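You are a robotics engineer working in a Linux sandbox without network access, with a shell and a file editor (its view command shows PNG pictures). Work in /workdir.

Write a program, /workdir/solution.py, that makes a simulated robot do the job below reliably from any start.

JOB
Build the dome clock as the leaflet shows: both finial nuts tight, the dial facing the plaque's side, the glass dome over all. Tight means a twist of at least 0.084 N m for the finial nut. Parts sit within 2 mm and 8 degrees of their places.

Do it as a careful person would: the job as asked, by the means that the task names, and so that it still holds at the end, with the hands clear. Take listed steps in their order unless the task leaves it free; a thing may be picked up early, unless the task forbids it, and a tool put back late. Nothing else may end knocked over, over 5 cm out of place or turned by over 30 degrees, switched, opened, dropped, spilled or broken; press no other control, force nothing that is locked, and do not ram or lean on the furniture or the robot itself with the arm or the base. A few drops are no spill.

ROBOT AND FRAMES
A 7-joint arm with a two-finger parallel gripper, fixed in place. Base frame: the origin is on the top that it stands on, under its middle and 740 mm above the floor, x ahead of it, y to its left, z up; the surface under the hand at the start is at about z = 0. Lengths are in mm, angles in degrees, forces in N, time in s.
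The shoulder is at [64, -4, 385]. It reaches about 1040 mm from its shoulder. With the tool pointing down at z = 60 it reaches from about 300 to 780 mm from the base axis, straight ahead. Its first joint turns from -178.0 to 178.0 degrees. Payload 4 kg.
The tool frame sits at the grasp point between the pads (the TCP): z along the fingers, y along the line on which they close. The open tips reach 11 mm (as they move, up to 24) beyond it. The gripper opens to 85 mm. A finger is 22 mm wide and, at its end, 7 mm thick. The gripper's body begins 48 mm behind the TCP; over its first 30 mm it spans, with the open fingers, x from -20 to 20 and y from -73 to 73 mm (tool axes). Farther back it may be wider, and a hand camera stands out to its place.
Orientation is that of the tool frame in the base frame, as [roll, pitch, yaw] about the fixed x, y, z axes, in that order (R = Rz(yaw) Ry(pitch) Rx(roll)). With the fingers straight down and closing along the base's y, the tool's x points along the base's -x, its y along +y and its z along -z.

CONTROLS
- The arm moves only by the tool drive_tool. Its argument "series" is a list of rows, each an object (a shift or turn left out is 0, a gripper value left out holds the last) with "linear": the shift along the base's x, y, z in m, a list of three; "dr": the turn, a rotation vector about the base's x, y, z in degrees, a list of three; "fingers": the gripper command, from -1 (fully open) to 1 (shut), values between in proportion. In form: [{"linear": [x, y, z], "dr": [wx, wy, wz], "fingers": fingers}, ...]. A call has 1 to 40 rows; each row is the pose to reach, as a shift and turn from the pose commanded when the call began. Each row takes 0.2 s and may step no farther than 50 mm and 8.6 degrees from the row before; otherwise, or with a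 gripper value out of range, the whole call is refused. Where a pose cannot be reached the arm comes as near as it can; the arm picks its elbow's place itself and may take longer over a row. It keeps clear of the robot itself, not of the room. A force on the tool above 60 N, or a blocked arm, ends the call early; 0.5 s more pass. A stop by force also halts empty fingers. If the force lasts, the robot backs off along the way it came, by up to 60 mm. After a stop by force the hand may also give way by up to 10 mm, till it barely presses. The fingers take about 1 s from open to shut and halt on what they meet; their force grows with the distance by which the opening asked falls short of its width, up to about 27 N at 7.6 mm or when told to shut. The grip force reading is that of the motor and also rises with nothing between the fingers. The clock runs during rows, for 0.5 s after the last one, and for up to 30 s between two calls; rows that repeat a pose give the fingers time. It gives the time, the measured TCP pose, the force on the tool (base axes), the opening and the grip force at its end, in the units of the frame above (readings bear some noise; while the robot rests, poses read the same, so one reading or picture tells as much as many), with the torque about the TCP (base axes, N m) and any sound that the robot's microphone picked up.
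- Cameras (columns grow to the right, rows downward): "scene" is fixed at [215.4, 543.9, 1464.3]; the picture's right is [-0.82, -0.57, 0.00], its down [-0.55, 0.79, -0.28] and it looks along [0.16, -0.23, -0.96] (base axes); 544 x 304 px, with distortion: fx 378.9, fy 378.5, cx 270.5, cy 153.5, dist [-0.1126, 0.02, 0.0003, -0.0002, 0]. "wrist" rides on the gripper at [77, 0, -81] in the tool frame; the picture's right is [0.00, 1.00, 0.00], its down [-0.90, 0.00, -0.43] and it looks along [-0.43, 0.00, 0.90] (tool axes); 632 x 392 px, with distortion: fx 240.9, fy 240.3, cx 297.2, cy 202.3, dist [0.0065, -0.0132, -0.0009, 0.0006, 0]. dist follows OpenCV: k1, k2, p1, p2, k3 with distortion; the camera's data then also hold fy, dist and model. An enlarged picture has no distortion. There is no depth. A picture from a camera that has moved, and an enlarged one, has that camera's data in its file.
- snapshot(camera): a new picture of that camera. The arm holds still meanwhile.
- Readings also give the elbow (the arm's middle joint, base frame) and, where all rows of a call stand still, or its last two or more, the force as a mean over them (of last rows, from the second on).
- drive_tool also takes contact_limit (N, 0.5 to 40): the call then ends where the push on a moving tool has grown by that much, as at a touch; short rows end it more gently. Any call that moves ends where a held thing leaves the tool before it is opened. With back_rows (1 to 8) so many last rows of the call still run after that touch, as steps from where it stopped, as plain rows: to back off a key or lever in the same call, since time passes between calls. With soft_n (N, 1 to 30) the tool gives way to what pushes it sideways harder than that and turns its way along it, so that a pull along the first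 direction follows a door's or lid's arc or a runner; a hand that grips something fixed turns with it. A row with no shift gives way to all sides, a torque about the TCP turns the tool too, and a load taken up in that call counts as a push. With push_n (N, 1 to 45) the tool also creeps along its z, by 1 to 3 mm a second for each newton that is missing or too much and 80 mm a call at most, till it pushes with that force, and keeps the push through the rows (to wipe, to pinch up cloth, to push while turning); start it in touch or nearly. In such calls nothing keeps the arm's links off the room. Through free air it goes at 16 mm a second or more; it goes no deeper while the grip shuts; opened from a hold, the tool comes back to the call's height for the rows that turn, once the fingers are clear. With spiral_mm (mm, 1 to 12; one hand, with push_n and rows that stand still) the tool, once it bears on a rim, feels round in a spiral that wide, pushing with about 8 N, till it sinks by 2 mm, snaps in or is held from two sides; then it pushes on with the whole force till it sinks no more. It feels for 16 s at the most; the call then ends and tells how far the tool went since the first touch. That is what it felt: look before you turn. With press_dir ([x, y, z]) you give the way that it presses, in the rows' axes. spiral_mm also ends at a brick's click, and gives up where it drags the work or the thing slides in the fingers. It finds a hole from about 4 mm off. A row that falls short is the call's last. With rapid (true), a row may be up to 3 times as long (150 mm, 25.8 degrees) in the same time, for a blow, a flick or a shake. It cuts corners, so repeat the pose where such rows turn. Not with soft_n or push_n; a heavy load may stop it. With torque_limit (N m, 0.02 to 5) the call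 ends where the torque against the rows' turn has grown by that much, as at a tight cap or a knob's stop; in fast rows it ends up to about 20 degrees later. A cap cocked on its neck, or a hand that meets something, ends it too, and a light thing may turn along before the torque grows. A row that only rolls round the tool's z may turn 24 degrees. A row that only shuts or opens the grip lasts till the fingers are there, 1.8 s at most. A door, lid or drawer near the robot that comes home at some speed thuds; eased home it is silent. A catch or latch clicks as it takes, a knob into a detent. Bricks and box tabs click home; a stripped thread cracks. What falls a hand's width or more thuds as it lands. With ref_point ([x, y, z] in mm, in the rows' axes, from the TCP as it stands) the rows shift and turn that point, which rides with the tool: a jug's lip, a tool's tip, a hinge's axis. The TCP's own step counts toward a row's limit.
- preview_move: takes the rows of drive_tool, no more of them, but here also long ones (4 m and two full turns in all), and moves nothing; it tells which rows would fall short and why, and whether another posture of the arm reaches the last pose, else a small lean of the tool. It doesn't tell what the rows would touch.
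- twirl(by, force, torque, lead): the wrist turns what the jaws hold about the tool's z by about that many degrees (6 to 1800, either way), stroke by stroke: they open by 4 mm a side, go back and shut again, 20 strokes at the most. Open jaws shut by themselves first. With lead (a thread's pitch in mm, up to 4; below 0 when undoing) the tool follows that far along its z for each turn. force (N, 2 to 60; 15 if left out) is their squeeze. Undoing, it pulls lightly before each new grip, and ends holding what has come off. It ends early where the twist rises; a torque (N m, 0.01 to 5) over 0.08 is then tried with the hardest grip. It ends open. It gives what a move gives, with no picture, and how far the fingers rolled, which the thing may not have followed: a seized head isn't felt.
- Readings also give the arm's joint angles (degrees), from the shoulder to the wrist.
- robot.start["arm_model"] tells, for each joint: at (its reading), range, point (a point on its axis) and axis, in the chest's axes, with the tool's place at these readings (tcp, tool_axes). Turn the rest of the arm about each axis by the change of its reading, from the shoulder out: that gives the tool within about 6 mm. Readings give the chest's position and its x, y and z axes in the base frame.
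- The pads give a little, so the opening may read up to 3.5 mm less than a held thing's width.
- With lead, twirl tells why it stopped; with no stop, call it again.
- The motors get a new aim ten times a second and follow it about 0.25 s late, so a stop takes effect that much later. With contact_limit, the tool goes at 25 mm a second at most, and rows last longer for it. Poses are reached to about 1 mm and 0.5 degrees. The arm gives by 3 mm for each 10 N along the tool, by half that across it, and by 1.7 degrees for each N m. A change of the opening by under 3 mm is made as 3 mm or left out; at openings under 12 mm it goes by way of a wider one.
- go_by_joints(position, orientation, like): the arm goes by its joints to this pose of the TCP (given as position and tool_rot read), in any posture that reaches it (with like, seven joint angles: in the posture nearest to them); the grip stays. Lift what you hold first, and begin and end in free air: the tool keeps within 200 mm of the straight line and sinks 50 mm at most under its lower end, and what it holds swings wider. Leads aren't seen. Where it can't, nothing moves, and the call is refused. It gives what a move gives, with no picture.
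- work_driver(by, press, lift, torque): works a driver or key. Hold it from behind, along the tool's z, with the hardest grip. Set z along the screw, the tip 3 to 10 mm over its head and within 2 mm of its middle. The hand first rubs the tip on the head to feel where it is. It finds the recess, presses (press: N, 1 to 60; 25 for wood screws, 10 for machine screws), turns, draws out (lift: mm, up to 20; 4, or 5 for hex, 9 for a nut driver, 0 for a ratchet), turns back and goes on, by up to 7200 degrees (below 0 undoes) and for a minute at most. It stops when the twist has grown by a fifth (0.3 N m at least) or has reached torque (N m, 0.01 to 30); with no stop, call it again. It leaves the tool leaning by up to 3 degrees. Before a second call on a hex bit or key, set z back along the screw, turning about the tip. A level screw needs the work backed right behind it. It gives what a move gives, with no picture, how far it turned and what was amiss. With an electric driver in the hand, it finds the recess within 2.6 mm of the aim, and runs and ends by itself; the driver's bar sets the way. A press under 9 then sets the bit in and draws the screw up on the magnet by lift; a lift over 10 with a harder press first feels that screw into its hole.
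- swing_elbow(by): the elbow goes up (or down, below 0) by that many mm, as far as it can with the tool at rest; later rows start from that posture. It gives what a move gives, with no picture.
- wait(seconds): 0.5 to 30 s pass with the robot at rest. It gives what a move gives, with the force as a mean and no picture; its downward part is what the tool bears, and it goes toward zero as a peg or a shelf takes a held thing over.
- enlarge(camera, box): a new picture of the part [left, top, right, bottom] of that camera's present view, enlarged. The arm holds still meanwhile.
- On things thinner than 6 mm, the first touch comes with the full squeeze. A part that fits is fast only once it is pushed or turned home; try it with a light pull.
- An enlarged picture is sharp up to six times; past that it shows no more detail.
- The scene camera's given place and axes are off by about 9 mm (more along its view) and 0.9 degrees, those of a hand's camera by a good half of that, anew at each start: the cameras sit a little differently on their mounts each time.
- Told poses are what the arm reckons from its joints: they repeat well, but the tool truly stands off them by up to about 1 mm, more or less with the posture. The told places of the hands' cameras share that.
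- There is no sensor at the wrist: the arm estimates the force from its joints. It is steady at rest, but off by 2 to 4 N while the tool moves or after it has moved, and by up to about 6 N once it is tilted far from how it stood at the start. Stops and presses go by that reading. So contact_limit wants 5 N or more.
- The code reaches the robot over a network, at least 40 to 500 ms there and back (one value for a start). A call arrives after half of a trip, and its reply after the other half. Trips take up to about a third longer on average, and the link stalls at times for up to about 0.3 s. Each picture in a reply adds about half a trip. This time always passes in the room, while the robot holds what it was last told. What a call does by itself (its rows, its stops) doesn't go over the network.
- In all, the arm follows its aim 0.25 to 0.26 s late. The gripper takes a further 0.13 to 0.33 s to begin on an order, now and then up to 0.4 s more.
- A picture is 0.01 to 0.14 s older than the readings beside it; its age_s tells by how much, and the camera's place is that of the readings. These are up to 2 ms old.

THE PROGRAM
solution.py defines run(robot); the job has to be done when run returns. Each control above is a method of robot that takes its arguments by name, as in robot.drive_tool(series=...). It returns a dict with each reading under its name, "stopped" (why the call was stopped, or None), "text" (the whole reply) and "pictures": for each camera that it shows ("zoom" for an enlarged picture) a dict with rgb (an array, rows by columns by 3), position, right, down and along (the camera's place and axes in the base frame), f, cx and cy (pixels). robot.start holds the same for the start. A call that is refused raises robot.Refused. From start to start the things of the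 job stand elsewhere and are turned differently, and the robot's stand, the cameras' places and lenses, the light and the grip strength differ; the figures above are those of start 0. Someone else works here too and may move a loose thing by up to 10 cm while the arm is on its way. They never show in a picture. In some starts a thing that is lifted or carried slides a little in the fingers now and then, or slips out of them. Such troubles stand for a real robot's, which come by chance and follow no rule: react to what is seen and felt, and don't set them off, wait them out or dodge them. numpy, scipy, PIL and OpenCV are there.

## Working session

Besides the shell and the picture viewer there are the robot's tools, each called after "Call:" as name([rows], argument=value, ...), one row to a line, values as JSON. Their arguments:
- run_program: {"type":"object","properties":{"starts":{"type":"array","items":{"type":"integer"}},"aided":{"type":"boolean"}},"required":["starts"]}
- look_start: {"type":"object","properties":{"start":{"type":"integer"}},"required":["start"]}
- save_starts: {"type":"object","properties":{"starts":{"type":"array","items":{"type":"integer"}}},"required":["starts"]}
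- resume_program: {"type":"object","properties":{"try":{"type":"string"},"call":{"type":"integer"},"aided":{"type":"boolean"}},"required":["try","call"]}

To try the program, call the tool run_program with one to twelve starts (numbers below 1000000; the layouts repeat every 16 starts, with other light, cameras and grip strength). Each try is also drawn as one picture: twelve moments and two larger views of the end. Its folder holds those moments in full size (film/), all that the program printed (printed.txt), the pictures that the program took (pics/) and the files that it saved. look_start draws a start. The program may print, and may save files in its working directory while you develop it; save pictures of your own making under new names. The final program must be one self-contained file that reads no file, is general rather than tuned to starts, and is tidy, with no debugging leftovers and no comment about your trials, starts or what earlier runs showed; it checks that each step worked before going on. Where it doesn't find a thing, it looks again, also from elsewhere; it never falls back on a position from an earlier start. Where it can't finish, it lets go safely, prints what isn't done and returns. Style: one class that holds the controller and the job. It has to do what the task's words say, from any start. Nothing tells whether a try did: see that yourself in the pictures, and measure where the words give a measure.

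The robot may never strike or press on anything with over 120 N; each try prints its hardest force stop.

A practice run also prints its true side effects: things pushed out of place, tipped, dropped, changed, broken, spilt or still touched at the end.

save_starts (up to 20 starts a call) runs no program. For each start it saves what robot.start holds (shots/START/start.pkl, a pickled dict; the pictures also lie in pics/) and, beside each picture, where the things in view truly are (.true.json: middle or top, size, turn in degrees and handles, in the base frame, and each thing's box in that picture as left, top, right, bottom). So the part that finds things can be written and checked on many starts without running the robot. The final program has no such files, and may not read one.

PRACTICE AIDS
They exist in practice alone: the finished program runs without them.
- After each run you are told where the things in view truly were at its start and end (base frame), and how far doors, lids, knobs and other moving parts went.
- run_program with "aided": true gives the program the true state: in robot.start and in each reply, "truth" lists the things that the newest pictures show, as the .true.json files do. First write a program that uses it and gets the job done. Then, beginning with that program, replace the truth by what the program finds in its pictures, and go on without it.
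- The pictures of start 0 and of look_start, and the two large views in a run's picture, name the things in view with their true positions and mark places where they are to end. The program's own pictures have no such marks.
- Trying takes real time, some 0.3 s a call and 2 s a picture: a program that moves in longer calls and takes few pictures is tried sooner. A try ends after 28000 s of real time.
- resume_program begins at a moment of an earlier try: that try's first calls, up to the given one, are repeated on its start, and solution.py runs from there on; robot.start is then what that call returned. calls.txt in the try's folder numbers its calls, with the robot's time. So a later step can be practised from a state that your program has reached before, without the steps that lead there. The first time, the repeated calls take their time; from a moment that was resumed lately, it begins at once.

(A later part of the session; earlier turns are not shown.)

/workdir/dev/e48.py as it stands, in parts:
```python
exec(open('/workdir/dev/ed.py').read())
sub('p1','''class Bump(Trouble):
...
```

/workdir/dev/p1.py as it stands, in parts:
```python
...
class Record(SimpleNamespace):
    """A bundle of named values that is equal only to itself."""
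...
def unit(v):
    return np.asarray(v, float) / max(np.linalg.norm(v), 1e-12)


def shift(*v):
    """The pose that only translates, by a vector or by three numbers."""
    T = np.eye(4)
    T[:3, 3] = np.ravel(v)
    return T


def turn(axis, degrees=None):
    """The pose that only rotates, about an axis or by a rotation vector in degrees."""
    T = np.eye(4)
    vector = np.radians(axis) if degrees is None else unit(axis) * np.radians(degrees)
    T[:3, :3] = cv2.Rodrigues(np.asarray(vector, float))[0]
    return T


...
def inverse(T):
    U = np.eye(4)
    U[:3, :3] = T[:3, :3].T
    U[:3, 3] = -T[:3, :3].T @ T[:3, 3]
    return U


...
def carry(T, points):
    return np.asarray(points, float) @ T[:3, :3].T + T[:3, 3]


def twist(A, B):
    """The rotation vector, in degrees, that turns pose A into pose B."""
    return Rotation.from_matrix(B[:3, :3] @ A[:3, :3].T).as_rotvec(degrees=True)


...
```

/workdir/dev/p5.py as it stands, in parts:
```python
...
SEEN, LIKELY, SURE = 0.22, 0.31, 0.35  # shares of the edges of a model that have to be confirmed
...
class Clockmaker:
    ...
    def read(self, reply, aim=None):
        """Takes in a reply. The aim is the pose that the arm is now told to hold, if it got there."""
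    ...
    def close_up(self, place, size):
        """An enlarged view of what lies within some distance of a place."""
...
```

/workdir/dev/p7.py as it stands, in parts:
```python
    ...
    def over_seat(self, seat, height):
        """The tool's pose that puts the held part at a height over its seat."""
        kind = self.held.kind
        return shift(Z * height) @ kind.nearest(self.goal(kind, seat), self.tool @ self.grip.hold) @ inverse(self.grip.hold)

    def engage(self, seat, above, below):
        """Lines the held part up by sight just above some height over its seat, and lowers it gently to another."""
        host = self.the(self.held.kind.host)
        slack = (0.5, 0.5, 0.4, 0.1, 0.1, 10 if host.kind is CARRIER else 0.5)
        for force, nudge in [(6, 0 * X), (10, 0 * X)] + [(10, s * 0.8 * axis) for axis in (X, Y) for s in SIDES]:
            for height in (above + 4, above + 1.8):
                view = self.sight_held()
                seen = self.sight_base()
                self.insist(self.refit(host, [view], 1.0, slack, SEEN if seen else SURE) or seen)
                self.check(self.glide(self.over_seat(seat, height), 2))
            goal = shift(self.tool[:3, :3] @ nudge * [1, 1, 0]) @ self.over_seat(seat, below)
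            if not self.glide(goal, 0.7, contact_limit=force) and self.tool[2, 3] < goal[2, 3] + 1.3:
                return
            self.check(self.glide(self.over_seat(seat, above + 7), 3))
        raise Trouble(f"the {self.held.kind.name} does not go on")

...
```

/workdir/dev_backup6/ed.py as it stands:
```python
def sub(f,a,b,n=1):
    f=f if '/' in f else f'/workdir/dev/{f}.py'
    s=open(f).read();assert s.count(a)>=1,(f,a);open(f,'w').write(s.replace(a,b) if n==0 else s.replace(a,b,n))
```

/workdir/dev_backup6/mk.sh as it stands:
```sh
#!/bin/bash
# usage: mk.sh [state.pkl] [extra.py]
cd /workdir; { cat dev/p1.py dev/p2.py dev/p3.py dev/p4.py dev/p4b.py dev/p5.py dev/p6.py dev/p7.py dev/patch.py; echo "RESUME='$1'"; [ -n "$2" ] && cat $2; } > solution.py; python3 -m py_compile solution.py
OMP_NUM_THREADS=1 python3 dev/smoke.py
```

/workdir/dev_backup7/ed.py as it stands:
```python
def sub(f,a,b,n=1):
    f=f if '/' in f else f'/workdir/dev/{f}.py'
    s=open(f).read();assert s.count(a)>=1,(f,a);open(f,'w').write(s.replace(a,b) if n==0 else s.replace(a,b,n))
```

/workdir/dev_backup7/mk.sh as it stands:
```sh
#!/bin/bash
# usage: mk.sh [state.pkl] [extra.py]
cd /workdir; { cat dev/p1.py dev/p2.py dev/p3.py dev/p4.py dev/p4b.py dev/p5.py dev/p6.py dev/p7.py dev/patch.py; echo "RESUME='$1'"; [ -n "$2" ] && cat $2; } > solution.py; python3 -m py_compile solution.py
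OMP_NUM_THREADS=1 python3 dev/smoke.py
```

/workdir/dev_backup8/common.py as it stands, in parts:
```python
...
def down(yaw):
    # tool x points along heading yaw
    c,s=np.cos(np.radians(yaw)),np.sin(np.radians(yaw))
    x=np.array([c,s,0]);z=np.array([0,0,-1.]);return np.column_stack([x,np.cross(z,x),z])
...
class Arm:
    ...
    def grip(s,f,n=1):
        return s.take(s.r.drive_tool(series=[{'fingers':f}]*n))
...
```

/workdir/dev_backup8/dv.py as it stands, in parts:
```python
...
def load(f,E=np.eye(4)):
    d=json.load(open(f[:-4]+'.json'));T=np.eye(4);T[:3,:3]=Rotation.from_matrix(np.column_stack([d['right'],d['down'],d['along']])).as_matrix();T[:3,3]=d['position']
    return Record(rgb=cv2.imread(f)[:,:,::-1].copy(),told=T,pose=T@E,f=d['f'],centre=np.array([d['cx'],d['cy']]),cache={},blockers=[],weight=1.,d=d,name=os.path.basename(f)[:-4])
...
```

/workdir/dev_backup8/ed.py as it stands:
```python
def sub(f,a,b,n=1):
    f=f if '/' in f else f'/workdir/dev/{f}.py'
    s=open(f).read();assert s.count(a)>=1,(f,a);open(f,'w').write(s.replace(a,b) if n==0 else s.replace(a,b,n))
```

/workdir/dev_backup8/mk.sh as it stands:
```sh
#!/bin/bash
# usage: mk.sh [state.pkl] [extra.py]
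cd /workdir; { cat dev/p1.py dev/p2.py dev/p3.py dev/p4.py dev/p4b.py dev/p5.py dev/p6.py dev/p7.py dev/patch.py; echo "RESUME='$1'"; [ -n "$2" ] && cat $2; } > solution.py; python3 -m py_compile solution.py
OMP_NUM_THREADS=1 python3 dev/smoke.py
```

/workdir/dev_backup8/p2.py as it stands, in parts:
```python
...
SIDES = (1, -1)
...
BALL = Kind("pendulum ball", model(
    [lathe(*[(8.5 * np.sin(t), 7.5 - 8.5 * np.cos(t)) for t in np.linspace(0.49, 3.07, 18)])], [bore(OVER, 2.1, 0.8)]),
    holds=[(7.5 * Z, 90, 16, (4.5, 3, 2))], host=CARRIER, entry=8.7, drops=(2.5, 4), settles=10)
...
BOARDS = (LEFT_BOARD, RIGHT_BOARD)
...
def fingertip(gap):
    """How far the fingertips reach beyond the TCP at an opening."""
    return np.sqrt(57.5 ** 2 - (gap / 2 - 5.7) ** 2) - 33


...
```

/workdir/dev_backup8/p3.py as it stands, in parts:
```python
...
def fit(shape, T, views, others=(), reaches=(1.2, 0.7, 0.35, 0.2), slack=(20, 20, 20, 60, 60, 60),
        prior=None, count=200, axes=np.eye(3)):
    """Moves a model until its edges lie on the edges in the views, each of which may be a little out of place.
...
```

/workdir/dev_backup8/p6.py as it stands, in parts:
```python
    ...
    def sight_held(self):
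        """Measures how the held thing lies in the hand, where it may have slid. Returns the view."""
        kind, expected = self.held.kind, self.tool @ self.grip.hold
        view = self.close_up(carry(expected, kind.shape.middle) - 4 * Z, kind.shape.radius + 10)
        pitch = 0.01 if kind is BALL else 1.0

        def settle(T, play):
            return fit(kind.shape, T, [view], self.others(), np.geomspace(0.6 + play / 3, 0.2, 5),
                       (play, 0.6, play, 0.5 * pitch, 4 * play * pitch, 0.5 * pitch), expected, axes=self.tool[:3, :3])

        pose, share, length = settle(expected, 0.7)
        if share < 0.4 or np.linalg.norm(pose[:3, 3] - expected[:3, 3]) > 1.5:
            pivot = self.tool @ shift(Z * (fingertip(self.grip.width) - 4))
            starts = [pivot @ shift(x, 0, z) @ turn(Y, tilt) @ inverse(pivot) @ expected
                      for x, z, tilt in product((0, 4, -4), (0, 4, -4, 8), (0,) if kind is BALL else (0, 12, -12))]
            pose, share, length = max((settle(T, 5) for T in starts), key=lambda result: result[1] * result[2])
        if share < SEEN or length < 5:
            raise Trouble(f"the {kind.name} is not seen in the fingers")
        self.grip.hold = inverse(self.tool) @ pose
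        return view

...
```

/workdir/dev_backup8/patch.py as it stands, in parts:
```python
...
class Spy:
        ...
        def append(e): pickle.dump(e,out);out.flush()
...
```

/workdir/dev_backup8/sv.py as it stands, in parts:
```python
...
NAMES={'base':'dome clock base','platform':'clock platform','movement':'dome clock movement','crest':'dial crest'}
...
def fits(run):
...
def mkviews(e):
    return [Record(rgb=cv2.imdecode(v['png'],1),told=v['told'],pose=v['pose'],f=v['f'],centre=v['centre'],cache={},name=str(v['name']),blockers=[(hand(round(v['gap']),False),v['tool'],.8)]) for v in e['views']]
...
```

```bash
cd /workdir && cat > dev/t86.py <<'EOF'
exec(open('/workdir/dev/sv.py').read())
import collections
out=[]
for f in sorted(glob.glob('/workdir/runs/0[23]*/fits.pkl')):
    run=f.split('/')[-2]
    if run[:3]<'023': continue
    try: L=fits(run)
    except Exception as e: continue
    seq=[];seqs=[]
    for i,e in enumerate(L):
        if not e['state']['grip']:
            if seq: seqs.append(seq);seq=[]
        elif e['who']=='settle':
            k=KN[e['kind']];m0=carry(e['prior'],k.shape.middle)
            tr=sorted([t for t in (e['truth'] or []) if t['name']==NAMES.get(k.name,k.name) and np.linalg.norm(t['centre']-m0)<20],key=lambda t:np.linalg.norm(t['centre']-m0))
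            e['tr']=tr[0] if tr else None;e['truth']=None;seq.append(e)
    if seq: seqs.append(seq)
    out+=[(run,s) for s in seqs if any(e['tr'] for e in s)]
pickle.dump(out,open('/tmp/held.pkl','wb'));print(len(out),collections.Counter(s[0]['kind'] for r,s in out))
for run,s in out:
    k=KN[s[0]['kind']];P=[(e,carry(inverse(e['state']['tool']),np.array(e['tr']['centre'],float))) for e in s if e['tr']]
    for (a,p),(b,q) in zip(P,P[1:]):
        if np.linalg.norm(q-p)>2.3:
            print(run[:3],run[9:],b['n'],f'{k.name[-8:]:8}','slide(tool)',(q-p).round(1),'tilt',a['tr']['tilt'],b['tr']['tilt'],'down(tool)',(-b['state']['tool'][2,:3]).round(1),'dn',b['n']-a['n'])
EOF
python3 dev/t86.py > /tmp/slides.txt; wc -l /tmp/slides.txt; head -90 /tmp/slides.txt
```

```text
19 /tmp/slides.txt
1039 Counter({'pendulum ball': 392, 'fluted column': 100, 'finial nut': 95, 'movement': 93, 'column plinth': 79, 'pendulum carrier': 72, 'platform': 59, 'guard cup': 56, 'crest': 50, 'glass dome': 43})
026 107 1120 n plinth slide(tool) [-0.3  2.3 -0.7] tilt 0 2 down(tool) [-0.2 -0.   1. ] dn 5
027 119 1228 crest    slide(tool) [1.  0.4 2.7] tilt 0 1 down(tool) [0.3 0.  0.9] dn 4
027 122 1229 ass dome slide(tool) [ 2.4  1.4 -0.2] tilt 1 1 down(tool) [-0.3 -0.   1. ] dn 3
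027 122 1234 ass dome slide(tool) [ 2.4 -0.6  1.1] tilt 1 1 down(tool) [-0.3 -0.   1. ] dn 5
030 146 928 lum ball slide(tool) [ 1.  -2.3 -0.1] tilt 1 1 down(tool) [ 0. -0.  1.] dn 8
031 164 235 uard cup slide(tool) [-1.1 -2.1 -0.8] tilt 0 1 down(tool) [-0.3 -0.   1. ] dn 8
031 164 627 lum ball slide(tool) [ 1.3 -2.2  0.5] tilt 0 1 down(tool) [-0.1  0.   1. ] dn 7
031 164 1020 lum ball slide(tool) [-1.7 -3.5 -0.6] tilt 1 2 down(tool) [-0. -0.  1.] dn 8
031 165 1658 movement slide(tool) [0.1 0.5 3.5] tilt 1 1 down(tool) [0. 0. 1.] dn 5
031 166 480 lum ball slide(tool) [-2.2  1.9  0.2] tilt 0 0 down(tool) [0.1 0.  1. ] dn 7
031 166 1328 movement slide(tool) [-2.3  1.8 -0.5] tilt 0 1 down(tool) [ 0. -0.  1.] dn 5
031 167 735 n plinth slide(tool) [-2.3  0.5  0.2] tilt 0 0 down(tool) [-0.  0.  1.] dn 5
031 167 1079 nial nut slide(tool) [-1.6  1.8 -0.1] tilt 0 1 down(tool) [-0. -0.  1.] dn 6
031 168 565 lum ball slide(tool) [ 2.1 -0.2  1. ] tilt 0 0 down(tool) [ 0. -0.  1.] dn 7
031 168 1001 nial nut slide(tool) [-1.  -2.4  0. ] tilt 0 1 down(tool) [-0. -0.  1.] dn 5
031 168 1216 ass dome slide(tool) [0.2 0.6 5.5] tilt 0 0 down(tool) [-0. -0.  1.] dn 5
031 169 1131 platform slide(tool) [-2.7  0.5 -0.4] tilt 0 0 down(tool) [-0.  0.  1.] dn 4
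031 173 268  carrier slide(tool) [ 0.3 -0.2  3.3] tilt 0 1 down(tool) [-0. -0.  1.] dn 7
```

```bash
cd /workdir && cat > dev/t87.py <<'EOF'
exec(open('/workdir/dev/sv.py').read())
import collections,sys
S=pickle.load(open('/tmp/held.pkl','rb'))
def mk(e):
    s=e['state'];v=mkviews(e)[0]
    oth=[(KN[n].shape,T,-.5 if KN[n] in BOARDS else 1.) for i,(n,T,_,_) in enumerate(s['things']) if i!=s['held']]
    return s['tool'],v,oth
def old(kind,tool,view,oth,g):
    expected=tool@g.hold;pitch=.01 if kind is BALL else 1.
    def settle(T,play):
        return fit(kind.shape,T,[view],oth,np.geomspace(.6+play/3,.2,5),(play,.6,play,.5*pitch,4*play*pitch,.5*pitch),expected,axes=tool[:3,:3])
    pose,share,length=settle(expected,.7);wide=False
    if share<.4 or np.linalg.norm(pose[:3,3]-expected[:3,3])>1.5:
        pivot=tool@shift(Z*(fingertip(g.width)-4));wide=True
        starts=[pivot@shift(x,0,z)@turn(Y,t)@inverse(pivot)@expected for x,z,t in product((0,4,-4),(0,4,-4,8),(0,) if kind is BALL else (0,12,-12))]
        pose,share,length=max((settle(T,5) for T in starts),key=lambda r:r[1]*r[2])
    g.hold=inverse(tool)@pose
    return pose,share,wide
def anchored(px,pz,pr,ywide=.6):
  def f(kind,tool,view,oth,g):
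    expected=tool@g.hold;pitch=.01 if kind is BALL else 1.
    def settle(T,play,slack=None):
        return fit(kind.shape,T,[view],oth,np.geomspace(.6+play/3,.2,5),slack or (play,.6,play,.5*pitch,4*play*pitch,.5*pitch),expected,axes=tool[:3,:3])
    pose,share,length=settle(expected,.7,(px,ywide,pz,.5*pitch,pr*pitch,.5*pitch));wide=False
    if share<.4 or np.linalg.norm(pose[:3,3]-expected[:3,3])>1.5:
        pivot=tool@shift(Z*(fingertip(g.width)-4))
        starts=[pivot@shift(x,0,z)@turn(Y,t)@inverse(pivot)@expected for x,z,t in product((0,4,-4),(0,4,-4,8),(0,) if kind is BALL else (0,12,-12))]
        r=max((settle(T,5) for T in starts),key=lambda r:r[1]*r[2])
        if r[1]>share+.08: pose,share,length=r;g.hold=inverse(tool)@pose;wide=True
    return pose,share,wide
  return f
def run(name,fn,kinds=None):
    D=collections.defaultdict(list);t=time.time()
    for r,seq in S:
        k=KN[seq[0]['kind']]
        if r[:3]<'026' or len(seq)<3 or (kinds and k not in kinds) or k is BALL and seq[0]['n']%3: continue
        g=Record(hold=inverse(seq[0]['state']['tool'])@seq[0]['prior'],width=seq[0]['state']['grip']['width'])
        for i,e in enumerate(seq):
            tool,v,oth=mk(e);pose,share,wide=fn(k,tool,v,oth,g)
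            if i<2 or not e['tr']: continue
            base=[t for t in e['state']['things'] if t[0]=='base'][0][1]
            d=np.array(e['tr']['centre'],float)-e['tb']-(carry(pose,k.shape.middle)-carry(base,[0,0,50])) if e.get('tb') is not None else None
            if d is None: continue
            x=unit(tool[:3,0]*[1,1,0]);D[k.name,min(i,4)//4].append((d@x,d@np.cross(x,Z),d[2],share,wide,r,e['n']))
    print(name,round(time.time()-t),'s')
    for k,v in sorted(D.items()):
        a=np.array([x[:5] for x in v],float);print(f'  {k[0]:17}{k[1]} n{len(a):4}','mean',a.mean(0).round(2),'sd',a.std(0)[:3].round(2),'max|x|',np.abs(a[:,0]).max().round(1),flush=True)
    return D
EOF
sed -i "s/e\['tr'\]=tr\[0\] if tr else None;/e['tr']=tr[0] if tr else None;e['tb']=next((np.array(t['centre'],float) for t in e['truth'] or [] if t['name']=='dome clock base'),None);/" dev/t86.py && python3 dev/t86.py >/dev/null && export OMP_NUM_THREADS=1 && (python3 -c "exec(open('dev/t87.py').read());run('old',old)" > /tmp/a.txt & python3 -c "exec(open('dev/t87.py').read());run('anch',anchored(.7,.7,2.8))" > /tmp/b.txt; wait); cat /tmp/a.txt /tmp/b.txt
```

```text
old 76 s
  column plinth    0 n  75 mean [-0.17 -0.04  0.27  0.67  0.  ] sd [0.49 0.89 0.39] max|x| 1.2
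  column plinth    1 n  12 mean [-0.33 -0.22  0.07  0.7   0.  ] sd [0.35 0.71 0.31] max|x| 0.7
  crest            0 n  31 mean [0.06 0.01 0.37 0.63 0.  ] sd [0.57 0.93 0.67] max|x| 1.5
  crest            1 n  29 mean [ 0.   -0.26  0.76  0.59  0.  ] sd [0.59 0.78 0.39] max|x| 1.3
  finial nut       0 n  46 mean [-0.05  0.09 -0.47  0.69  0.02] sd [0.81 0.79 3.92] max|x| 1.7
  finial nut       1 n  24 mean [-0.08  0.05  0.65  0.66  0.  ] sd [0.71 0.75 0.41] max|x| 1.3
  fluted column    0 n  69 mean [0.2  0.1  1.15 0.48 0.09] sd [1.02 0.7  1.05] max|x| 3.5
  fluted column    1 n   6 mean [ 1.06 -0.34  0.55  0.5   0.  ] sd [0.47 0.44 0.44] max|x| 1.8
  glass dome       0 n  48 mean [ 0.11 -0.28 -0.21  0.52  0.04] sd [0.82 0.8  0.58] max|x| 2.3
  glass dome       1 n  26 mean [ 0.51 -0.22 -0.11  0.52  0.15] sd [1.03 0.74 0.97] max|x| 3.3
  guard cup        0 n  35 mean [0.32 0.16 0.42 0.69 0.  ] sd [0.51 0.81 0.33] max|x| 1.7
  movement         0 n  33 mean [-0.18 -0.17  0.23  0.54  0.  ] sd [0.82 0.43 0.51] max|x| 2.4
  movement         1 n  16 mean [-0.88 -0.04  0.06  0.48  0.06] sd [0.52 0.38 0.37] max|x| 1.5
  pendulum ball    0 n  55 mean [ 0.36 -0.14  0.75  0.78  0.  ] sd [0.79 0.51 0.34] max|x| 2.0
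  pendulum ball    1 n   3 mean [0.63 0.46 0.68 0.84 0.  ] sd [0.46 0.21 0.22] max|x| 1.3
  pendulum carrier 0 n  36 mean [0.18 0.   0.21 0.56 0.03] sd [0.73 0.68 0.41] max|x| 1.5
  platform         0 n  33 mean [0.22 0.02 0.73 0.67 0.  ] sd [0.53 0.87 0.45] max|x| 1.3
  platform         1 n   1 mean [0.92 0.89 1.36 0.71 0.  ] sd [0. 0. 0.] max|x| 0.9
anch 82 s
  column plinth    0 n  75 mean [-0.2  -0.02  0.23  0.67  0.  ] sd [0.51 0.89 0.38] max|x| 1.2
  column plinth    1 n  12 mean [-0.42 -0.21 -0.07  0.69  0.  ] sd [0.36 0.71 0.35] max|x| 0.8
  crest            0 n  31 mean [0.1  0.01 0.42 0.63 0.  ] sd [0.54 0.94 0.68] max|x| 1.5
  crest            1 n  29 mean [ 0.01 -0.27  0.86  0.56  0.  ] sd [0.65 0.8  0.38] max|x| 1.4
  finial nut       0 n  46 mean [-0.07  0.1  -0.5   0.68  0.02] sd [0.81 0.79 3.91] max|x| 1.7
  finial nut       1 n  24 mean [-0.16  0.07  0.53  0.66  0.  ] sd [0.77 0.76 0.48] max|x| 1.5
  fluted column    0 n  69 mean [-0.17  0.14  0.71  0.46  0.  ] sd [0.8  0.71 0.48] max|x| 2.1
  fluted column    1 n   6 mean [ 0.96 -0.33  0.75  0.48  0.  ] sd [0.48 0.42 0.49] max|x| 1.7
  glass dome       0 n  48 mean [ 0.3  -0.23  0.1   0.52  0.  ] sd [0.78 0.77 0.56] max|x| 2.0
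  glass dome       1 n  26 mean [ 0.99 -0.14  0.12  0.5   0.  ] sd [1.6  0.7  0.53] max|x| 5.9
  guard cup        0 n  35 mean [0.23 0.17 0.31 0.68 0.  ] sd [0.52 0.81 0.33] max|x| 1.6
  movement         0 n  33 mean [-0.23 -0.13  0.15  0.53  0.  ] sd [0.79 0.41 0.49] max|x| 2.1
  movement         1 n  16 mean [-1.11  0.09 -0.19  0.45  0.06] sd [0.74 0.49 0.46] max|x| 2.4
  pendulum ball    0 n  55 mean [ 0.36 -0.14  0.75  0.78  0.  ] sd [0.78 0.51 0.32] max|x| 1.9
  pendulum ball    1 n   3 mean [0.66 0.46 0.73 0.84 0.  ] sd [0.46 0.21 0.22] max|x| 1.3
  pendulum carrier 0 n  36 mean [0.13 0.06 0.07 0.55 0.  ] sd [0.71 0.68 0.68] max|x| 1.5
  platform         0 n  33 mean [0.09 0.03 0.47 0.65 0.  ] sd [0.5  0.87 0.49] max|x| 1.2
  platform         1 n   1 mean [0.37 0.98 0.07 0.61 0.  ] sd [0. 0. 0.] max|x| 0.4
```

```bash
cd /workdir && cat > dev/t88.py <<'EOF'
exec(open('/workdir/dev/sv.py').read())
import collections
S=pickle.load(open('/tmp/held.pkl','rb'));D=collections.defaultdict(list)
for r,seq in S:
    for e in seq:
        s=e['state'];before=e['prior']@inverse(s['grip']['hold']);d=inverse(s['tool'])@before
        D[r].append(np.r_[d[:3,3],twist(np.eye(4),d)])
        if (r,) in (('031_start162',),) and 1240<e['n']<1300: print(e['n'],D[r][-1].round(2),(s['aim']-s['tool'])[:3,3].round(2))
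for r,v in D.items():
    if r[:3]>='028': print(r,len(v),np.mean(v,0).round(2),np.std(v,0).round(2))
EOF
python3 dev/t88.py; dev/lg 031_start162 1248 1266 . 230
```

```text
1248 [-0.01  0.07  0.23 -0.02  0.1  -0.03] [ 0.01  0.3  -0.42]
1252 [-0.69 -0.2   0.27 -0.09 -0.04  0.  ] [ 0.83  0.02 -0.37]
1255 [-0.4  -0.    0.15 -0.08 -0.    0.  ] [ 0.41  0.03 -0.33]
1260 [-0.45  0.18 -0.05 -0.07 -0.01 -0.01] [-0.18  0.08  0.13]
1263 [-0.6   0.12  0.29 -0.07  0.01  0.02] [ 0.55  0.32 -0.56]
1268 [-0.41 -0.02 -0.06 -0.06  0.01 -0.  ] [-0.24  0.08 -0.07]
1271 [-0.39  0.25  0.46 -0.01 -0.03 -0.01] [ 0.25  0.26 -0.13]
1276 [-0.34  0.13 -0.03 -0.11 -0.03 -0.  ] [-0.27  0.34  0.07]
1279 [-0.18  0.32  0.01 -0.08  0.04 -0.  ] [ 0.54  0.52 -0.27]
1284 [-0.58  0.24  0.09 -0.07  0.03 -0.02] [ 0.01  0.15 -0.48]
1287 [-0.44 -0.05  0.18 -0.06  0.02 -0.02] [ 0.34  0.09 -0.3 ]
1292 [-0.03  0.13 -0.29 -0.06  0.03 -0.01] [-0.04 -0.07  0.26]
1295 [-0.47  0.07  0.03 -0.01 -0.04 -0.  ] [ 0.13 -0.21 -0.51]
028_start130 15 [-0.02  0.05  0.02  0.   -0.02  0.  ] [0.2  0.17 0.18 0.06 0.07 0.02]
028_start132 17 [-0.11 -0.07 -0.08 -0.   -0.    0.01] [0.16 0.24 0.09 0.05 0.06 0.03]
028_start135 22 [-0.07  0.06 -0.11  0.01  0.01  0.  ] [0.29 0.27 0.18 0.03 0.03 0.03]
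028_start137 16 [-0.12  0.11 -0.05 -0.    0.02 -0.01] [0.27 0.24 0.11 0.03 0.03 0.03]
028_start141 19 [ 0.11  0.   -0.    0.01 -0.01 -0.01] [0.27 0.3  0.1  0.06 0.06 0.04]
028_start142 11 [ 0.05  0.11 -0.06  0.02 -0.02  0.01] [0.15 0.15 0.15 0.05 0.06 0.03]
029_start118 10 [-0.17 -0.09 -0.02  0.    0.01  0.01] [0.21 0.29 0.13 0.03 0.04 0.03]
030_start145 105 [-0.03 -0.09  0.04 -0.    0.02  0.  ] [0.23 0.23 0.18 0.05 0.05 0.03]
030_start146 23 [ 0.27  0.07 -0.    0.    0.02 -0.02] [0.23 0.24 0.2  0.06 0.04 0.03]
030_start148 64 [-0.01  0.05 -0.02 -0.   -0.01 -0.03] [0.31 0.25 0.21 0.03 0.03 0.03]
030_start149 65 [-0.07  0.14 -0.09  0.01 -0.01  0.01] [0.21 0.26 0.14 0.03 0.04 0.03]
030_start153 36 [ 0.1  -0.07 -0.05 -0.02  0.02  0.02] [0.26 0.26 0.19 0.04 0.06 0.03]
030_start155 58 [0.08 0.12 0.14 0.02 0.03 0.01] [0.19 0.19 0.18 0.06 0.07 0.03]
030_start156 66 [ 0.05 -0.04 -0.06 -0.06  0.01  0.  ] [0.17 0.18 0.21 0.1  0.09 0.04]
030_start158 64 [-0.08 -0.11 -0.05  0.02 -0.02 -0.02] [0.25 0.26 0.19 0.04 0.04 0.03]
031_start160 58 [ 0.03  0.02 -0.03  0.03 -0.02 -0.  ] [0.22 0.18 0.21 0.06 0.08 0.04]
031_start161 42 [-0.04  0.03 -0.05  0.01 -0.01 -0.  ] [0.27 0.29 0.18 0.04 0.04 0.03]
031_start162 66 [-0.1   0.05  0.1  -0.    0.01  0.  ] [0.3  0.24 0.16 0.07 0.06 0.03]
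031_start163 65 [ 0.06 -0.09 -0.01 -0.   -0.04  0.01] [0.26 0.19 0.21 0.06 0.05 0.03]
031_start164 70 [-0.12  0.28  0.08 -0.07  0.01 -0.01] [0.34 0.35 0.2  0.08 0.09 0.03]
031_start165 71 [-0.11  0.03 -0.06  0.01  0.01  0.01] [0.24 0.26 0.19 0.04 0.04 0.03]
031_start166 56 [ 0.   -0.1  -0.08  0.03 -0.02 -0.01] [0.3  0.28 0.14 0.03 0.03 0.03]
031_start167 52 [ 0.01 -0.03  0.04  0.02  0.04 -0.02] [0.2  0.2  0.17 0.05 0.05 0.03]
031_start168 52 [-0.04  0.15 -0.02  0.02 -0.01 -0.  ] [0.24 0.23 0.21 0.07 0.06 0.03]
031_start169 60 [ 0.    0.06  0.03 -0.01  0.    0.01] [0.32 0.28 0.16 0.03 0.03 0.03]
031_start170 55 [-0.16  0.04 -0.02 -0.    0.03 -0.01] [0.21 0.29 0.17 0.05 0.05 0.03]
031_start173 59 [ 0.04 -0.   -0.    0.01  0.03  0.01] [0.22 0.24 0.18 0.04 0.05 0.03]
[1248] fit settle crest [1248] d [0.22 0.38 0.14] w [-0.02 -0.39 0.07] share 0.74 len 18
[1248] == insert crest cpu 168
[1249] . go_by 0 [355 253 127] [179 0 142] F [-2 -1 -1] g 3 q [39 37 -2 118 5 25 96]
[1250] . go_by 0 [305 367 211] [179 0 -166] F [-3 -1 -1] g 3 q [55 32 -1 104 1 44 137]
[1251] . drive 3 [305 367 186] [179 0 -166] F [-3 -0 -1] g 3 q [55 34 -2 105 1 40 136]
[1252] fit settle crest [1252] d [0.23 0.14 0.15] w [ 0.01 -0.45 0.03] share 0.62 len 16
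[1253] fit refit base [1253] d [0.21 0.31 0.02] w [-0.01 -0.01 0.61] share 0.77 len 903
[1253] fit refit movement [1252] d [0.14 0.14 0.09] w [-0. 0. -0.15] share 0.68 len 107
[1254] . drive 5 [305 367 181] [179 -0 -166] F [-3 -0 -1] g 3 q [54 35 -2 105 1 40 137]
[1255] fit settle crest [1255] d [-0.02 -0.03 -0.02] w [ 0.02 0.03 -0.01] share 0.50 len 12
[1256] fit refit base [1256] d [ 0.19 -0.07 -0.03] w [-0.01 -0.01 -0.02] share 0.79 len 932
[1256] fit refit movement [1255] d [-0.04 -0.02 0.04] w [ 0. -0. -0.06] share 0.68 len 102
[1257] . drive 4 [305 367 179] [179 -0 -166] F [-3 -1 -1] g 3 q [54 35 -2 105 1 40 137]
[1258] . drive 11 L6} [306 367 175] [179 -0 -166] F [-0 -0 1] g 3 q [55 35 -2 105 1 39 137]
[1259] . drive 6 [305 367 184] [179 -0 -166] F [-3 0 -1] g 3 q [54 34 -2 105 1 41 137]
[1260] fit settle crest [1260] d [ 0.13 -0.24 0.12] w [ 0. -0.39 -0.05] share 0.48 len 11
[1261] fit refit base [1261] d [-0.03 -0. -0.04] w [-0. 0. -0.04] share 0.79 len 884
[1261] fit refit movement [1260] d [ 0.02 -0.06 0.04] w [ 0. 0. -0.02] share 0.70 len 97
[1262] . drive 4 [305 367 181] [179 -0 -166] F [-3 -0 -1] g 3 q [54 35 -2 104 1 41 137]
[1263] fit settle crest [1263] d [ 0.21 -0.13 0.18] w [ 0.02 -0.46 -0.03] share 0.56 len 11
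[1264] fit refit base [1264] d [-0.16 -0.11 0.12] w [-0. -0. -0.02] share 0.79 len 885
[1264] fit refit movement [1263] d [ 0.02 -0.02 0.04] w [-0. 0. 0.05] share 0.65 len 98
[1265] . drive 3 [304 367 179] [-180 -1 -166] F [-3 -0 -0] g 3 q [54 35 -3 104 1 42 137]
[1266] . drive 11 L10} [305 367 177] [-180 -1 -166] F [-3 -2 6] g 3 q [54 36 -2 104 0 41 138]
```

```bash
cd /workdir && cat >> dev/t87.py <<'EOF'
def margin(m,xs=5):
  def f(kind,tool,view,oth,g):
    expected=tool@g.hold;pitch=.01 if kind is BALL else 1.
    def settle(T,play):
        return fit(kind.shape,T,[view],oth,np.geomspace(.6+play/3,.2,5),(min(play,xs),.6,play,.5*pitch,4*play*pitch,.5*pitch),expected,axes=tool[:3,:3])
    pose,share,length=settle(expected,.7);wide=0;moved=np.linalg.norm(pose[:3,3]-expected[:3,3])>1.5
    if share<.4 or moved:
        pivot=tool@shift(Z*(fingertip(g.width)-4))
        starts=[pivot@shift(x,0,z)@turn(Y,t)@inverse(pivot)@expected for x,z,t in product((0,4,-4),(0,4,-4,8),(0,) if kind is BALL else (0,12,-12))]
        r=max((settle(T,5) for T in starts),key=lambda r:r[1]*r[2])
        g.info=(round(share,2),round(r[1],2),moved,(inverse(tool)@pose-g.hold)[:3,3].round(1),(inverse(tool)@r[0]-g.hold)[:3,3].round(1),round(np.linalg.norm(twist(expected,r[0])),1))
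        if moved or r[1]>share+m: pose,share,length=r;wide=1
    g.hold=inverse(tool)@pose
    return pose,share,wide
  return f
def wides(fn,part):
    for r,seq in S[part::2]:
        k=KN[seq[0]['kind']]
        if r[:3]<'026' or not any(e['share']<.42 or np.linalg.norm((e['pose']-e['prior'])[:3,3])>1.2 for e in seq): continue
        g=Record(hold=inverse(seq[0]['state']['tool'])@seq[0]['prior'],width=seq[0]['state']['grip']['width'])
        for i,e in enumerate(seq):
            g.info=None;tool,v,oth=mk(e);before=g.hold;pose,share,wide=fn(k,tool,v,oth,g)
            if g.info and e['tr']: print(r[:3],r[9:],e['n'],i,k.name[-7:],*g.info,'true',(carry(inverse(tool),np.array(e['tr']['centre'],float))-carry(before,k.shape.middle)).round(1),flush=True)
EOF
export OMP_NUM_THREADS=1; (python3 -c "exec(open('dev/t87.py').read());wides(margin(.08),0)" > /tmp/a.txt & python3 -c "exec(open('dev/t87.py').read());wides(margin(.08),1)" > /tmp/b.txt; wait); cat /tmp/a.txt /tmp/b.txt | sort -k5,5 -k1,3 | cut -c1-130
```

```text
026 100 1060 0  column 0.36 0.39 False [-0.3 -0.1  0.1] [-0.6 -0.2  0.8] 0.6 true [ 0.9 -1.2  0. ]
026 100 1088 0  column 0.37 0.38 False [-0.4  0.8  0. ] [-1.1  0.7  1.3] 0.4 true [ 1.   0.1 -0.5]
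026 101 1019 0  column 0.37 0.38 False [-0.4  0.1 -0.1] [-1.1  0.1  1.3] 0.1 true [ 1.5 -0.9 -0.1]
026 101 989 0  column 0.33 0.39 False [-0.3  0.4  0.1] [-2.   0.3  3.4] 1.2 true [ 1.4 -1.   0.1]
026 105 961 0  column 0.39 0.4 False [-0.5  0.1 -0.1] [-0.2  0.1 -0.6] 1.1 true [-0.6  0.1  0.1]
026 107 1145 0  column 0.29 0.29 False [ 0.   0.4 -0.2] [-0.2  0.4  0.1] 0.8 true [0.2 0.3 0.7]
026 107 1174 0  column 0.29 0.31 False [ 0.1  0.3 -0.1] [-0.1  0.3 -0.6] 0.5 true [ 0.1 -0.6  0.4]
026 110 1496 0  column 0.31 0.38 False [-0.1  0.3  0. ] [-1.3 -0.3  1.2] 0.3 true [ 1.1 -0.1 -0.8]
026 97 1172 0  column 0.39 0.38 False [-0.3  0.2  0.1] [-0.1  0.1  0.8] 0.5 true [ 0.3 -0.4 -0.3]
026 97 1176 1  column 0.33 0.32 False [-0.1  0.1 -0.1] [-0.1  0.1  0. ] 0.0 true [ 0.6 -0.8 -0.4]
026 97 1179 2  column 0.32 0.33 False [-0.  0. -0.] [ 0.3  0.1 -0.5] 0.2 true [ 0.2 -0.5 -0.3]
026 97 1200 0  column 0.32 0.34 False [0.2 0.  0.3] [ 0.2 -0.   0.9] 0.4 true [ 0.9 -0.6  0.1]
027 112 1178 0  column 0.36 0.37 False [-0.4 -0.  -0. ] [-0.9  0.   1.2] 0.2 true [1.4 0.  0.2]
027 112 1206 0  column 0.38 0.39 False [-0.3 -0.5  0. ] [-1.  -0.4  1.5] 0.4 true [ 1.5 -0.3 -0.2]
027 118 1278 0  column 0.31 0.32 False [-0.7  0.4 -0.3] [-1.2  0.5  0.2] 0.5 true [-0.6  1.  -0.4]
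027 119 820 0  column 0.26 0.27 False [-0.3  0.4  0.1] [-0.6  0.4  0.8] 0.3 true [ 0.4  0.  -0.4]
027 119 848 0  column 0.33 0.31 False [-0.5  0.5 -0.1] [-0.9  0.5  0.8] 0.2 true [-1.   0.3  0.2]
027 120 1019 1  column 0.4 0.39 False [-0.  0.  0.] [-0.3  0.   0.6] 0.4 true [ 0.2 -0.2  0.1]
027 120 1022 2  column 0.35 0.37 False [ 0.6 -0.1  0.1] [ 1.1 -0.1  0.1] 1.6 true [ 0.  -0.7  0.4]
027 120 1044 0  column 0.4 0.38 False [-0.3  0.   0.1] [-0.6  0.   0.8] 0.1 true [ 0.8  0.1 -0.2]
027 122 883 0  column 0.37 0.37 False [-0.4  0.7 -0.1] [-0.1  0.7 -0.6] 0.9 true [-0.   0.3 -0.7]
027 125 862 0  column 0.38 0.43 False [0.3 0.7 0.2] [-0.   0.7 -0.9] 1.8 true [-0.4  0.4  0.4]
028 135 368 0  column 0.23 0.39 False [0.4 0.1 0.7] [0.5 0.3 1.6] 0.5 true [ 0.7 -0.5  1.9]
028 135 405 0  column 0.2 0.24 False [ 0.7 -0.   0.3] [0.3 0.  1.9] 1.8 true [-0.2 -0.5 -0.4]
028 141 221 0  column 0.39 0.39 False [-0.5 -0.4 -0.2] [-0.7 -0.4  0.1] 0.5 true [-0.4 -0.9 -0.1]
029 118 1298 0  column 0.31 0.31 False [-0.5  0.8 -0.2] [-0.9  0.8  0.5] 0.4 true [-0.5  1.6 -0.3]
029 118 1702 2  column 0.4 0.42 False [-0.  0. -0.] [-0.2 -0.1  2.3] 2.6 true [-0.   0.6 -0.4]
030 145 1276 0  column 0.38 0.41 False [-0.3  0.6  0.1] [-0.6  0.6  0.7] 0.6 true [-0.4 -0.7 -0.3]
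030 145 1279 1  column 0.3 0.34 False [0.3 0.1 0.1] [-0.5  0.   1. ] 0.4 true [-0.4 -1.4  0.1]
030 145 1282 2  column 0.3 0.3 False [ 0.3 -0.   0.1] [-8.8  0.5 -1.1] 6.0 true [-0.6 -1.3 -0.6]
030 145 1305 0  column 0.3 0.31 False [-0.7 -0.1 -0.1] [-0.9 -0.1  0.2] 0.8 true [-1.3 -2.  -1. ]
030 149 1430 0  column 0.38 0.4 False [-0.7 -0.1 -0.1] [-2.2 -0.2  2.8] 0.9 true [-0.9  0.7 -0.5]
030 149 1515 0  column 0.37 0.38 False [-0.6 -0.1 -0.3] [-1.  -0.1  0.3] 0.4 true [ 0.4  0.3 -0.2]
030 153 1065 0  column 0.29 0.31 False [ 0.   0.1 -0.1] [-0.8  0.2  1.8] 1.7 true [-0.2  0.6 -0.5]
030 155 1154 0  column 0.35 0.35 False [0.1 0.4 0. ] [-0.7  0.4  1.8] 1.1 true [ 1.5  0.3 -0.6]
030 155 1183 0  column 0.36 0.36 False [-0.2 -0.1 -0.1] [-0.2 -0.1 -0.2] 0.1 true [ 0.2 -0.6 -0. ]
030 156 1431 0  column 0.36 0.36 False [-0.3  0.2  0.1] [-0.7  0.2  0.8] 0.4 true [ 0.4  0.4 -0.6]
030 156 1460 0  column 0.4 0.4 False [-0.3 -0.3  0.1] [-0.4 -0.3  2.8] 2.0 true [ 0.5 -0.3  0.2]
030 158 1200 0  column 0.33 0.34 False [-0.2  0.7 -0. ] [-0.4  0.7  0.4] 0.1 true [ 0.   0.1 -0.3]
030 158 1229 0  column 0.33 0.37 False [-0.3  0.4 -0.1] [-1.   0.4  1.2] 0.1 true [ 0.3 -0.5  0.5]
031 162 803 0  column 0.34 0.36 False [-0.   0.2  0.2] [-1.7  0.2  3.8] 1.0 true [ 0.8 -0.   0.3]
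031 164 1159 0  column 0.31 0.31 False [-0.4  0.1 -0.1] [-0.5  0.1  0.1] 0.5 true [-1.2  1.3 -0.6]
031 165 1267 0  column 0.39 0.4 False [ 0.1  0.4 -0. ] [-0.5  0.4  0.1] 0.5 true [ 0.8 -0.1  0. ]
031 166 933 0  column 0.36 0.38 False [0.3 0.3 0.1] [-0.6  0.2  0.1] 0.5 true [-0.3 -1.1 -0.1]
031 168 777 0  column 0.33 0.32 False [-0.   0.1  0.1] [-0.7  0.1  2. ] 1.2 true [-0.6 -0.2 -0.5]
031 168 780 1  column 0.31 0.34 False [1.  0.1 0.1] [0.6 0.1 1.2] 2.3 true [-1.1 -0.4 -0.7]
031 168 783 2  column 0.31 0.32 False [-0.  0.  0.] [-0.8  0.  -0.4] 1.4 true [-1.3 -0.8 -1. ]
031 168 805 0  column 0.33 0.34 False [-0.3  0.6 -0. ] [-0.4  0.6  0.1] 0.3 true [-0.8  0.2 -0.2]
031 169 1059 0  column 0.37 0.4 False [-0.3  0.5  0.1] [-0.5  0.5  0.6] 0.4 true [-0.7  0.3  0. ]
031 173 842 0  column 0.29 0.29 False [0.1 0.3 0. ] [-0.4  0.3  1.5] 1.5 true [-0.6  0.   0. ]
031 173 845 1  column 0.38 0.4 False [-0.7 -0.  -0.1] [-1.2  0.   1.3] 0.2 true [-0.7 -0.6 -0. ]
031 173 848 2  column 0.39 0.41 False [ 0.1 -0.  -0. ] [-0.2 -0.   0.6] 0.6 true [ 0.   0.1 -0.2]
030 145 1245 0  plinth 0.55 0.58 True [ 0.1  1.6 -0. ] [-1.5  1.6  1.7] 2.6 true [0.1 1.7 0.4]
026 101 221 0 ard cup 0.3 0.85 False [0.6 0.  0.2] [0.3 0.5 0.9] 0.4 true [-0.1  0.   1. ]
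030 153 308 1 carrier 0.34 0.46 False [0.2 0.3 0.2] [0.1 0.4 2.3] 0.4 true [ 0.6 -0.1  2.5]
031 173 268 1 carrier 0.27 0.31 True [2.  0.1 0.2] [ 0.6 -0.2  3.3] 0.6 true [0.1 0.  4.2]
031 173 271 2 carrier 0.32 0.32 False [0.3 0.1 0. ] [0.4 0.1 0.1] 0.5 true [ 0.1 -0.3  0.9]
028 141 751 0 crest 0.34 0.78 False [ 0.   0.4 -0. ] [ 0.8  0.4 -1.9] 5.3 true [ 0.1  1.  -0.7]
030 155 1610 0 crest 0.22 0.71 False [-0.2 -0.1 -0.1] [ 1.7  1.1 -2.7] 2.1 true [ 0.8  1.4 -0.7]
030 155 1715 0 crest 0.32 0.57 False [-0.  -0.  -0.1] [ 7.3  0.1 -9. ] 2.9 true [-0.9  1.   0.9]
026 107 1521 0 ial nut 0.29 0.54 False [-1.1  0.6  0.1] [-1.9  0.9 -1.1] 12.3 true [-0.6  3.2  1.2]
026 97 1717 2 ial nut 0.31 0.63 False [-1.1  0.  -0.4] [ 0.2 -0.  -1.8] 1.8 true [ 1.6 -0.7 17.8]
028 137 614 0 ial nut 0.34 0.35 False [ 0.1 -0.6 -0.1] [-1.1 -0.6  1.9] 4.9 true [-1.1  3.2  0.5]
030 145 1373 0 ial nut 0.25 0.63 False [ 0.  0. -0.] [ 0.3  1.4 -0.4] 0.0 true [ 0.3  1.5 -0.5]
030 145 1412 0 ial nut 0.25 0.62 False [0.2 0.3 0. ] [-0.8  1.7  1. ] 0.1 true [ 0.  -0.1  0.1]
030 156 1726 0 ial nut 0.0 0.3 False [-0.  0.  0.] [-10.3   0.   -6.5] 26.2 true [0.7 0.5 0.3]
028 135 552 0 latform 0.14 0.22 False [-0.1  0.6  0. ] [2.1 1.1 0.3] 10.1 true [-0.3 -0.5  1.8]
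028 141 520 0 latform 0.25 0.36 False [0.2 0.7 0.1] [ 0.4  1.3 -1.1] 1.3 true [-0.7  0.8  3.5]
028 141 556 0 latform 0.66 0.7 True [-0.1  1.8 -0. ] [-0.5  1.8  0.9] 0.4 true [0.  1.5 0.9]
031 169 1131 1 latform 0.3 0.68 False [-0.5 -0.  -0.5] [-3.9  0.   0.5] 0.5 true [-3.3  0.2 -0. ]
027 122 1154 1 ovement 0.4 0.42 False [-0.2  0.1  0.2] [-1.4  0.1  1. ] 0.5 true [ 0.4 -0.2  1.1]
030 145 1718 0 ovement 0.32 0.37 False [-0.1 -0.1 -0.2] [-2.2  0.6  1.4] 3.5 true [ 0.1 -0.1 -0.8]
030 145 2033 0 ovement 0.34 0.55 False [-0.3  0.2 -0.6] [-0.4  0.8  0.2] 0.4 true [ 0.4 -0.4 -1.2]
030 145 2142 0 ovement 0.39 0.58 False [-0.5  0.2 -0.8] [-0.7  0.5  0.2] 0.4 true [ 0.2  0.  -2. ]
030 145 2249 0 ovement 0.4 0.45 False [ 0.6 -0.2 -0. ] [0.1 0.3 2.1] 0.6 true [ 1.2 -1.7  0.6]
030 145 2357 0 ovement 0.33 0.51 False [-0.1 -0.1 -0.5] [ 1.9  0.7 -3.4] 7.4 true [ 3.5 -0.3 -1.8]
030 145 2604 0 ovement 0.4 0.5 False [ 0.1  0.3 -0.1] [-0.1  1.   1.2] 0.5 true [ 1.6  0.5 -0.4]
031 165 1658 5 ovement 0.25 0.46 False [ 0.3 -0.   0.3] [-1.3 -0.1  4.4] 1.3 true [ 0.4 -0.2  5.2]
031 168 1156 1 ovement 0.25 0.46 False [-0.4 -0.1 -0. ] [-3.2  0.   2.5] 3.2 true [-1.2 -1.3  2.2]
031 173 1157 1 ovement 0.38 0.45 False [-0.1 -0.   0.2] [-1.5  0.2  1.1] 0.6 true [-1.  -0.2  0.4]
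027 122 1214 0 ss dome 0.37 0.37 False [0.  0.3 0. ] [0.1 0.3 0. ] 0.1 true [-0.   1.3  0.8]
027 122 1226 3 ss dome 0.35 0.39 False [ 0.5 -0.2 -0. ] [ 2.  -1.   0.3] 0.7 true [-0.2 -0.4  0.9]
027 122 1229 4 ss dome 0.31 0.39 False [ 0.7 -0.2  0.4] [ 1.8  1.  -0.4] 0.5 true [2.  1.2 0.8]
027 122 1234 5 ss dome 0.26 0.33 False [0.4 0.1 0.2] [6.  0.9 1.4] 2.0 true [4.1 0.6 1.7]
027 122 1237 6 ss dome 0.27 0.35 False [-0.2  0.  -0. ] [ 1.3 -0.1  2.5] 0.9 true [3.9 0.9 1.9]
028 132 1040 0 ss dome 0.24 0.36 False [0.5 0.1 0.2] [-1.6 -1.  -2.9] 1.1 true [ 0.  -0.5 -8.5]
028 137 868 0 ss dome 0.28 0.42 False [-1.   0.  -0.2] [-3.3 -0.2 -4.5] 0.3 true [ 0.4 -0.3 -9.5]
028 137 953 0 ss dome 0.24 0.46 False [ 0.1  0.2 -0.2] [-4.  -0.6 -3.9] 0.2 true [-0.7 -1.6 -8.5]
031 168 1216 1 ss dome 0.25 0.45 False [0.8 0.2 0.1] [0.6 0.2 5.5] 0.1 true [ 0.5 -0.4  6.6]
031 170 1250 0 ss dome 0.4 0.39 False [ 0.1  0.6 -0.2] [ 2.3  0.8 -0.6] 0.4 true [-0.   0.8 -0.3]
031 170 1262 3 ss dome 0.4 0.43 False [-0.2  0.2 -0.2] [ 0.   0.3 -1.5] 0.3 true [-0.4 -0.2  0.3]
031 170 1265 4 ss dome 0.4 0.44 False [-0.1  0.2 -0.2] [ 2.  -0.2 -0.9] 0.4 true [ 0.2 -0.   0.9]
031 173 1230 3 ss dome 0.38 0.38 False [-0.3 -0.   0.2] [-0.4  0.1  0.4] 0.0 true [-1.  -0.5  1.2]
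031 173 1233 4 ss dome 0.38 0.39 False [-0.2  0.2  0.1] [-0.2  0.3  0.3] 0.1 true [-0.5  0.1  1.1]
026 100 822 0 um ball 0.84 0.84 True [0.  1.7 0.4] [-0.   1.7  0.5] 0.0 true [ 1.   0.6 -0. ]
026 107 771 0 um ball 0.8 0.83 True [-1.   1.   0.5] [-1.4  1.   0.9] 0.0 true [-1.9  1.1  3.3]
027 112 465 1 um ball 0.78 0.8 True [-0.3 -0.  -1.6] [-0. -0. -2.] 0.0 true [ 0.5  0.6 -2.3]
027 122 352 0 um ball 0.7 0.7 True [-0.6  1.5  0.1] [-0.7  1.5  0.3] 0.0 true [0.8 1.3 0.1]
030 145 626 0 um ball 0.54 0.58 True [-1.   1.3  0.1] [-1.5  1.3  0.7] 0.0 true [-0.2  0.2  0.1]
030 145 698 0 um ball 0.24 0.5 False [0.1 0.4 0. ] [-0.4  1.5  0.4] 0.0 true [ 1.4 -0.1 -0.5]
031 165 1150 1 um ball 0.86 0.87 True [-0.3 -0.  -1.6] [-0.1 -0.  -1.9] 0.0 true [ 0.1  0.1 -1.8]
```

```bash
cd /workdir && cat > dev/e49.py <<'EOF'
exec(open('/workdir/dev/ed.py').read())
sub('p6','''        kind, expected = self.held.kind, self.tool @ self.grip.hold
        view = self.close_up(carry(expected, kind.shape.middle) - 4 * Z, kind.shape.radius + 10)
        pitch = 0.01 if kind is BALL else 1.0
''','''        kind = self.held.kind
        view = self.close_up(carry(self.tool @ self.grip.hold, kind.shape.middle) - 4 * Z, kind.shape.radius + 10)
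        expected = self.tool @ self.grip.hold  # the picture has refined the pose of the tool
        pitch = 0.01 if kind is BALL else 1.0
''')
sub('p6','''        if share < 0.4 or np.linalg.norm(pose[:3, 3] - expected[:3, 3]) > 1.5:
''','''        slid = np.linalg.norm(pose[:3, 3] - expected[:3, 3]) > 1.5
        if slid or share < 0.4:
''')
sub('p6','''            pose, share, length = max((settle(T, 5) for T in starts), key=lambda result: result[1] * result[2])
''','''            rival = max((settle(T, 5) for T in starts), key=lambda result: result[1] * result[2])
            if slid or share < max(SEEN, rival[1] / 1.2):
                pose, share, length = rival
''')
sub('p7','''[(10, s * 0.8 * axis) for axis in (X, Y) for s in SIDES]:''','''[(10, -0.8 * s * axis) for axis in (X, 2 * X, Y) for s in SIDES]:''')
EOF
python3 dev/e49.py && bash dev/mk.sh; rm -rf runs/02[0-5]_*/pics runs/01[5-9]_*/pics
```

```text
(no output)
```

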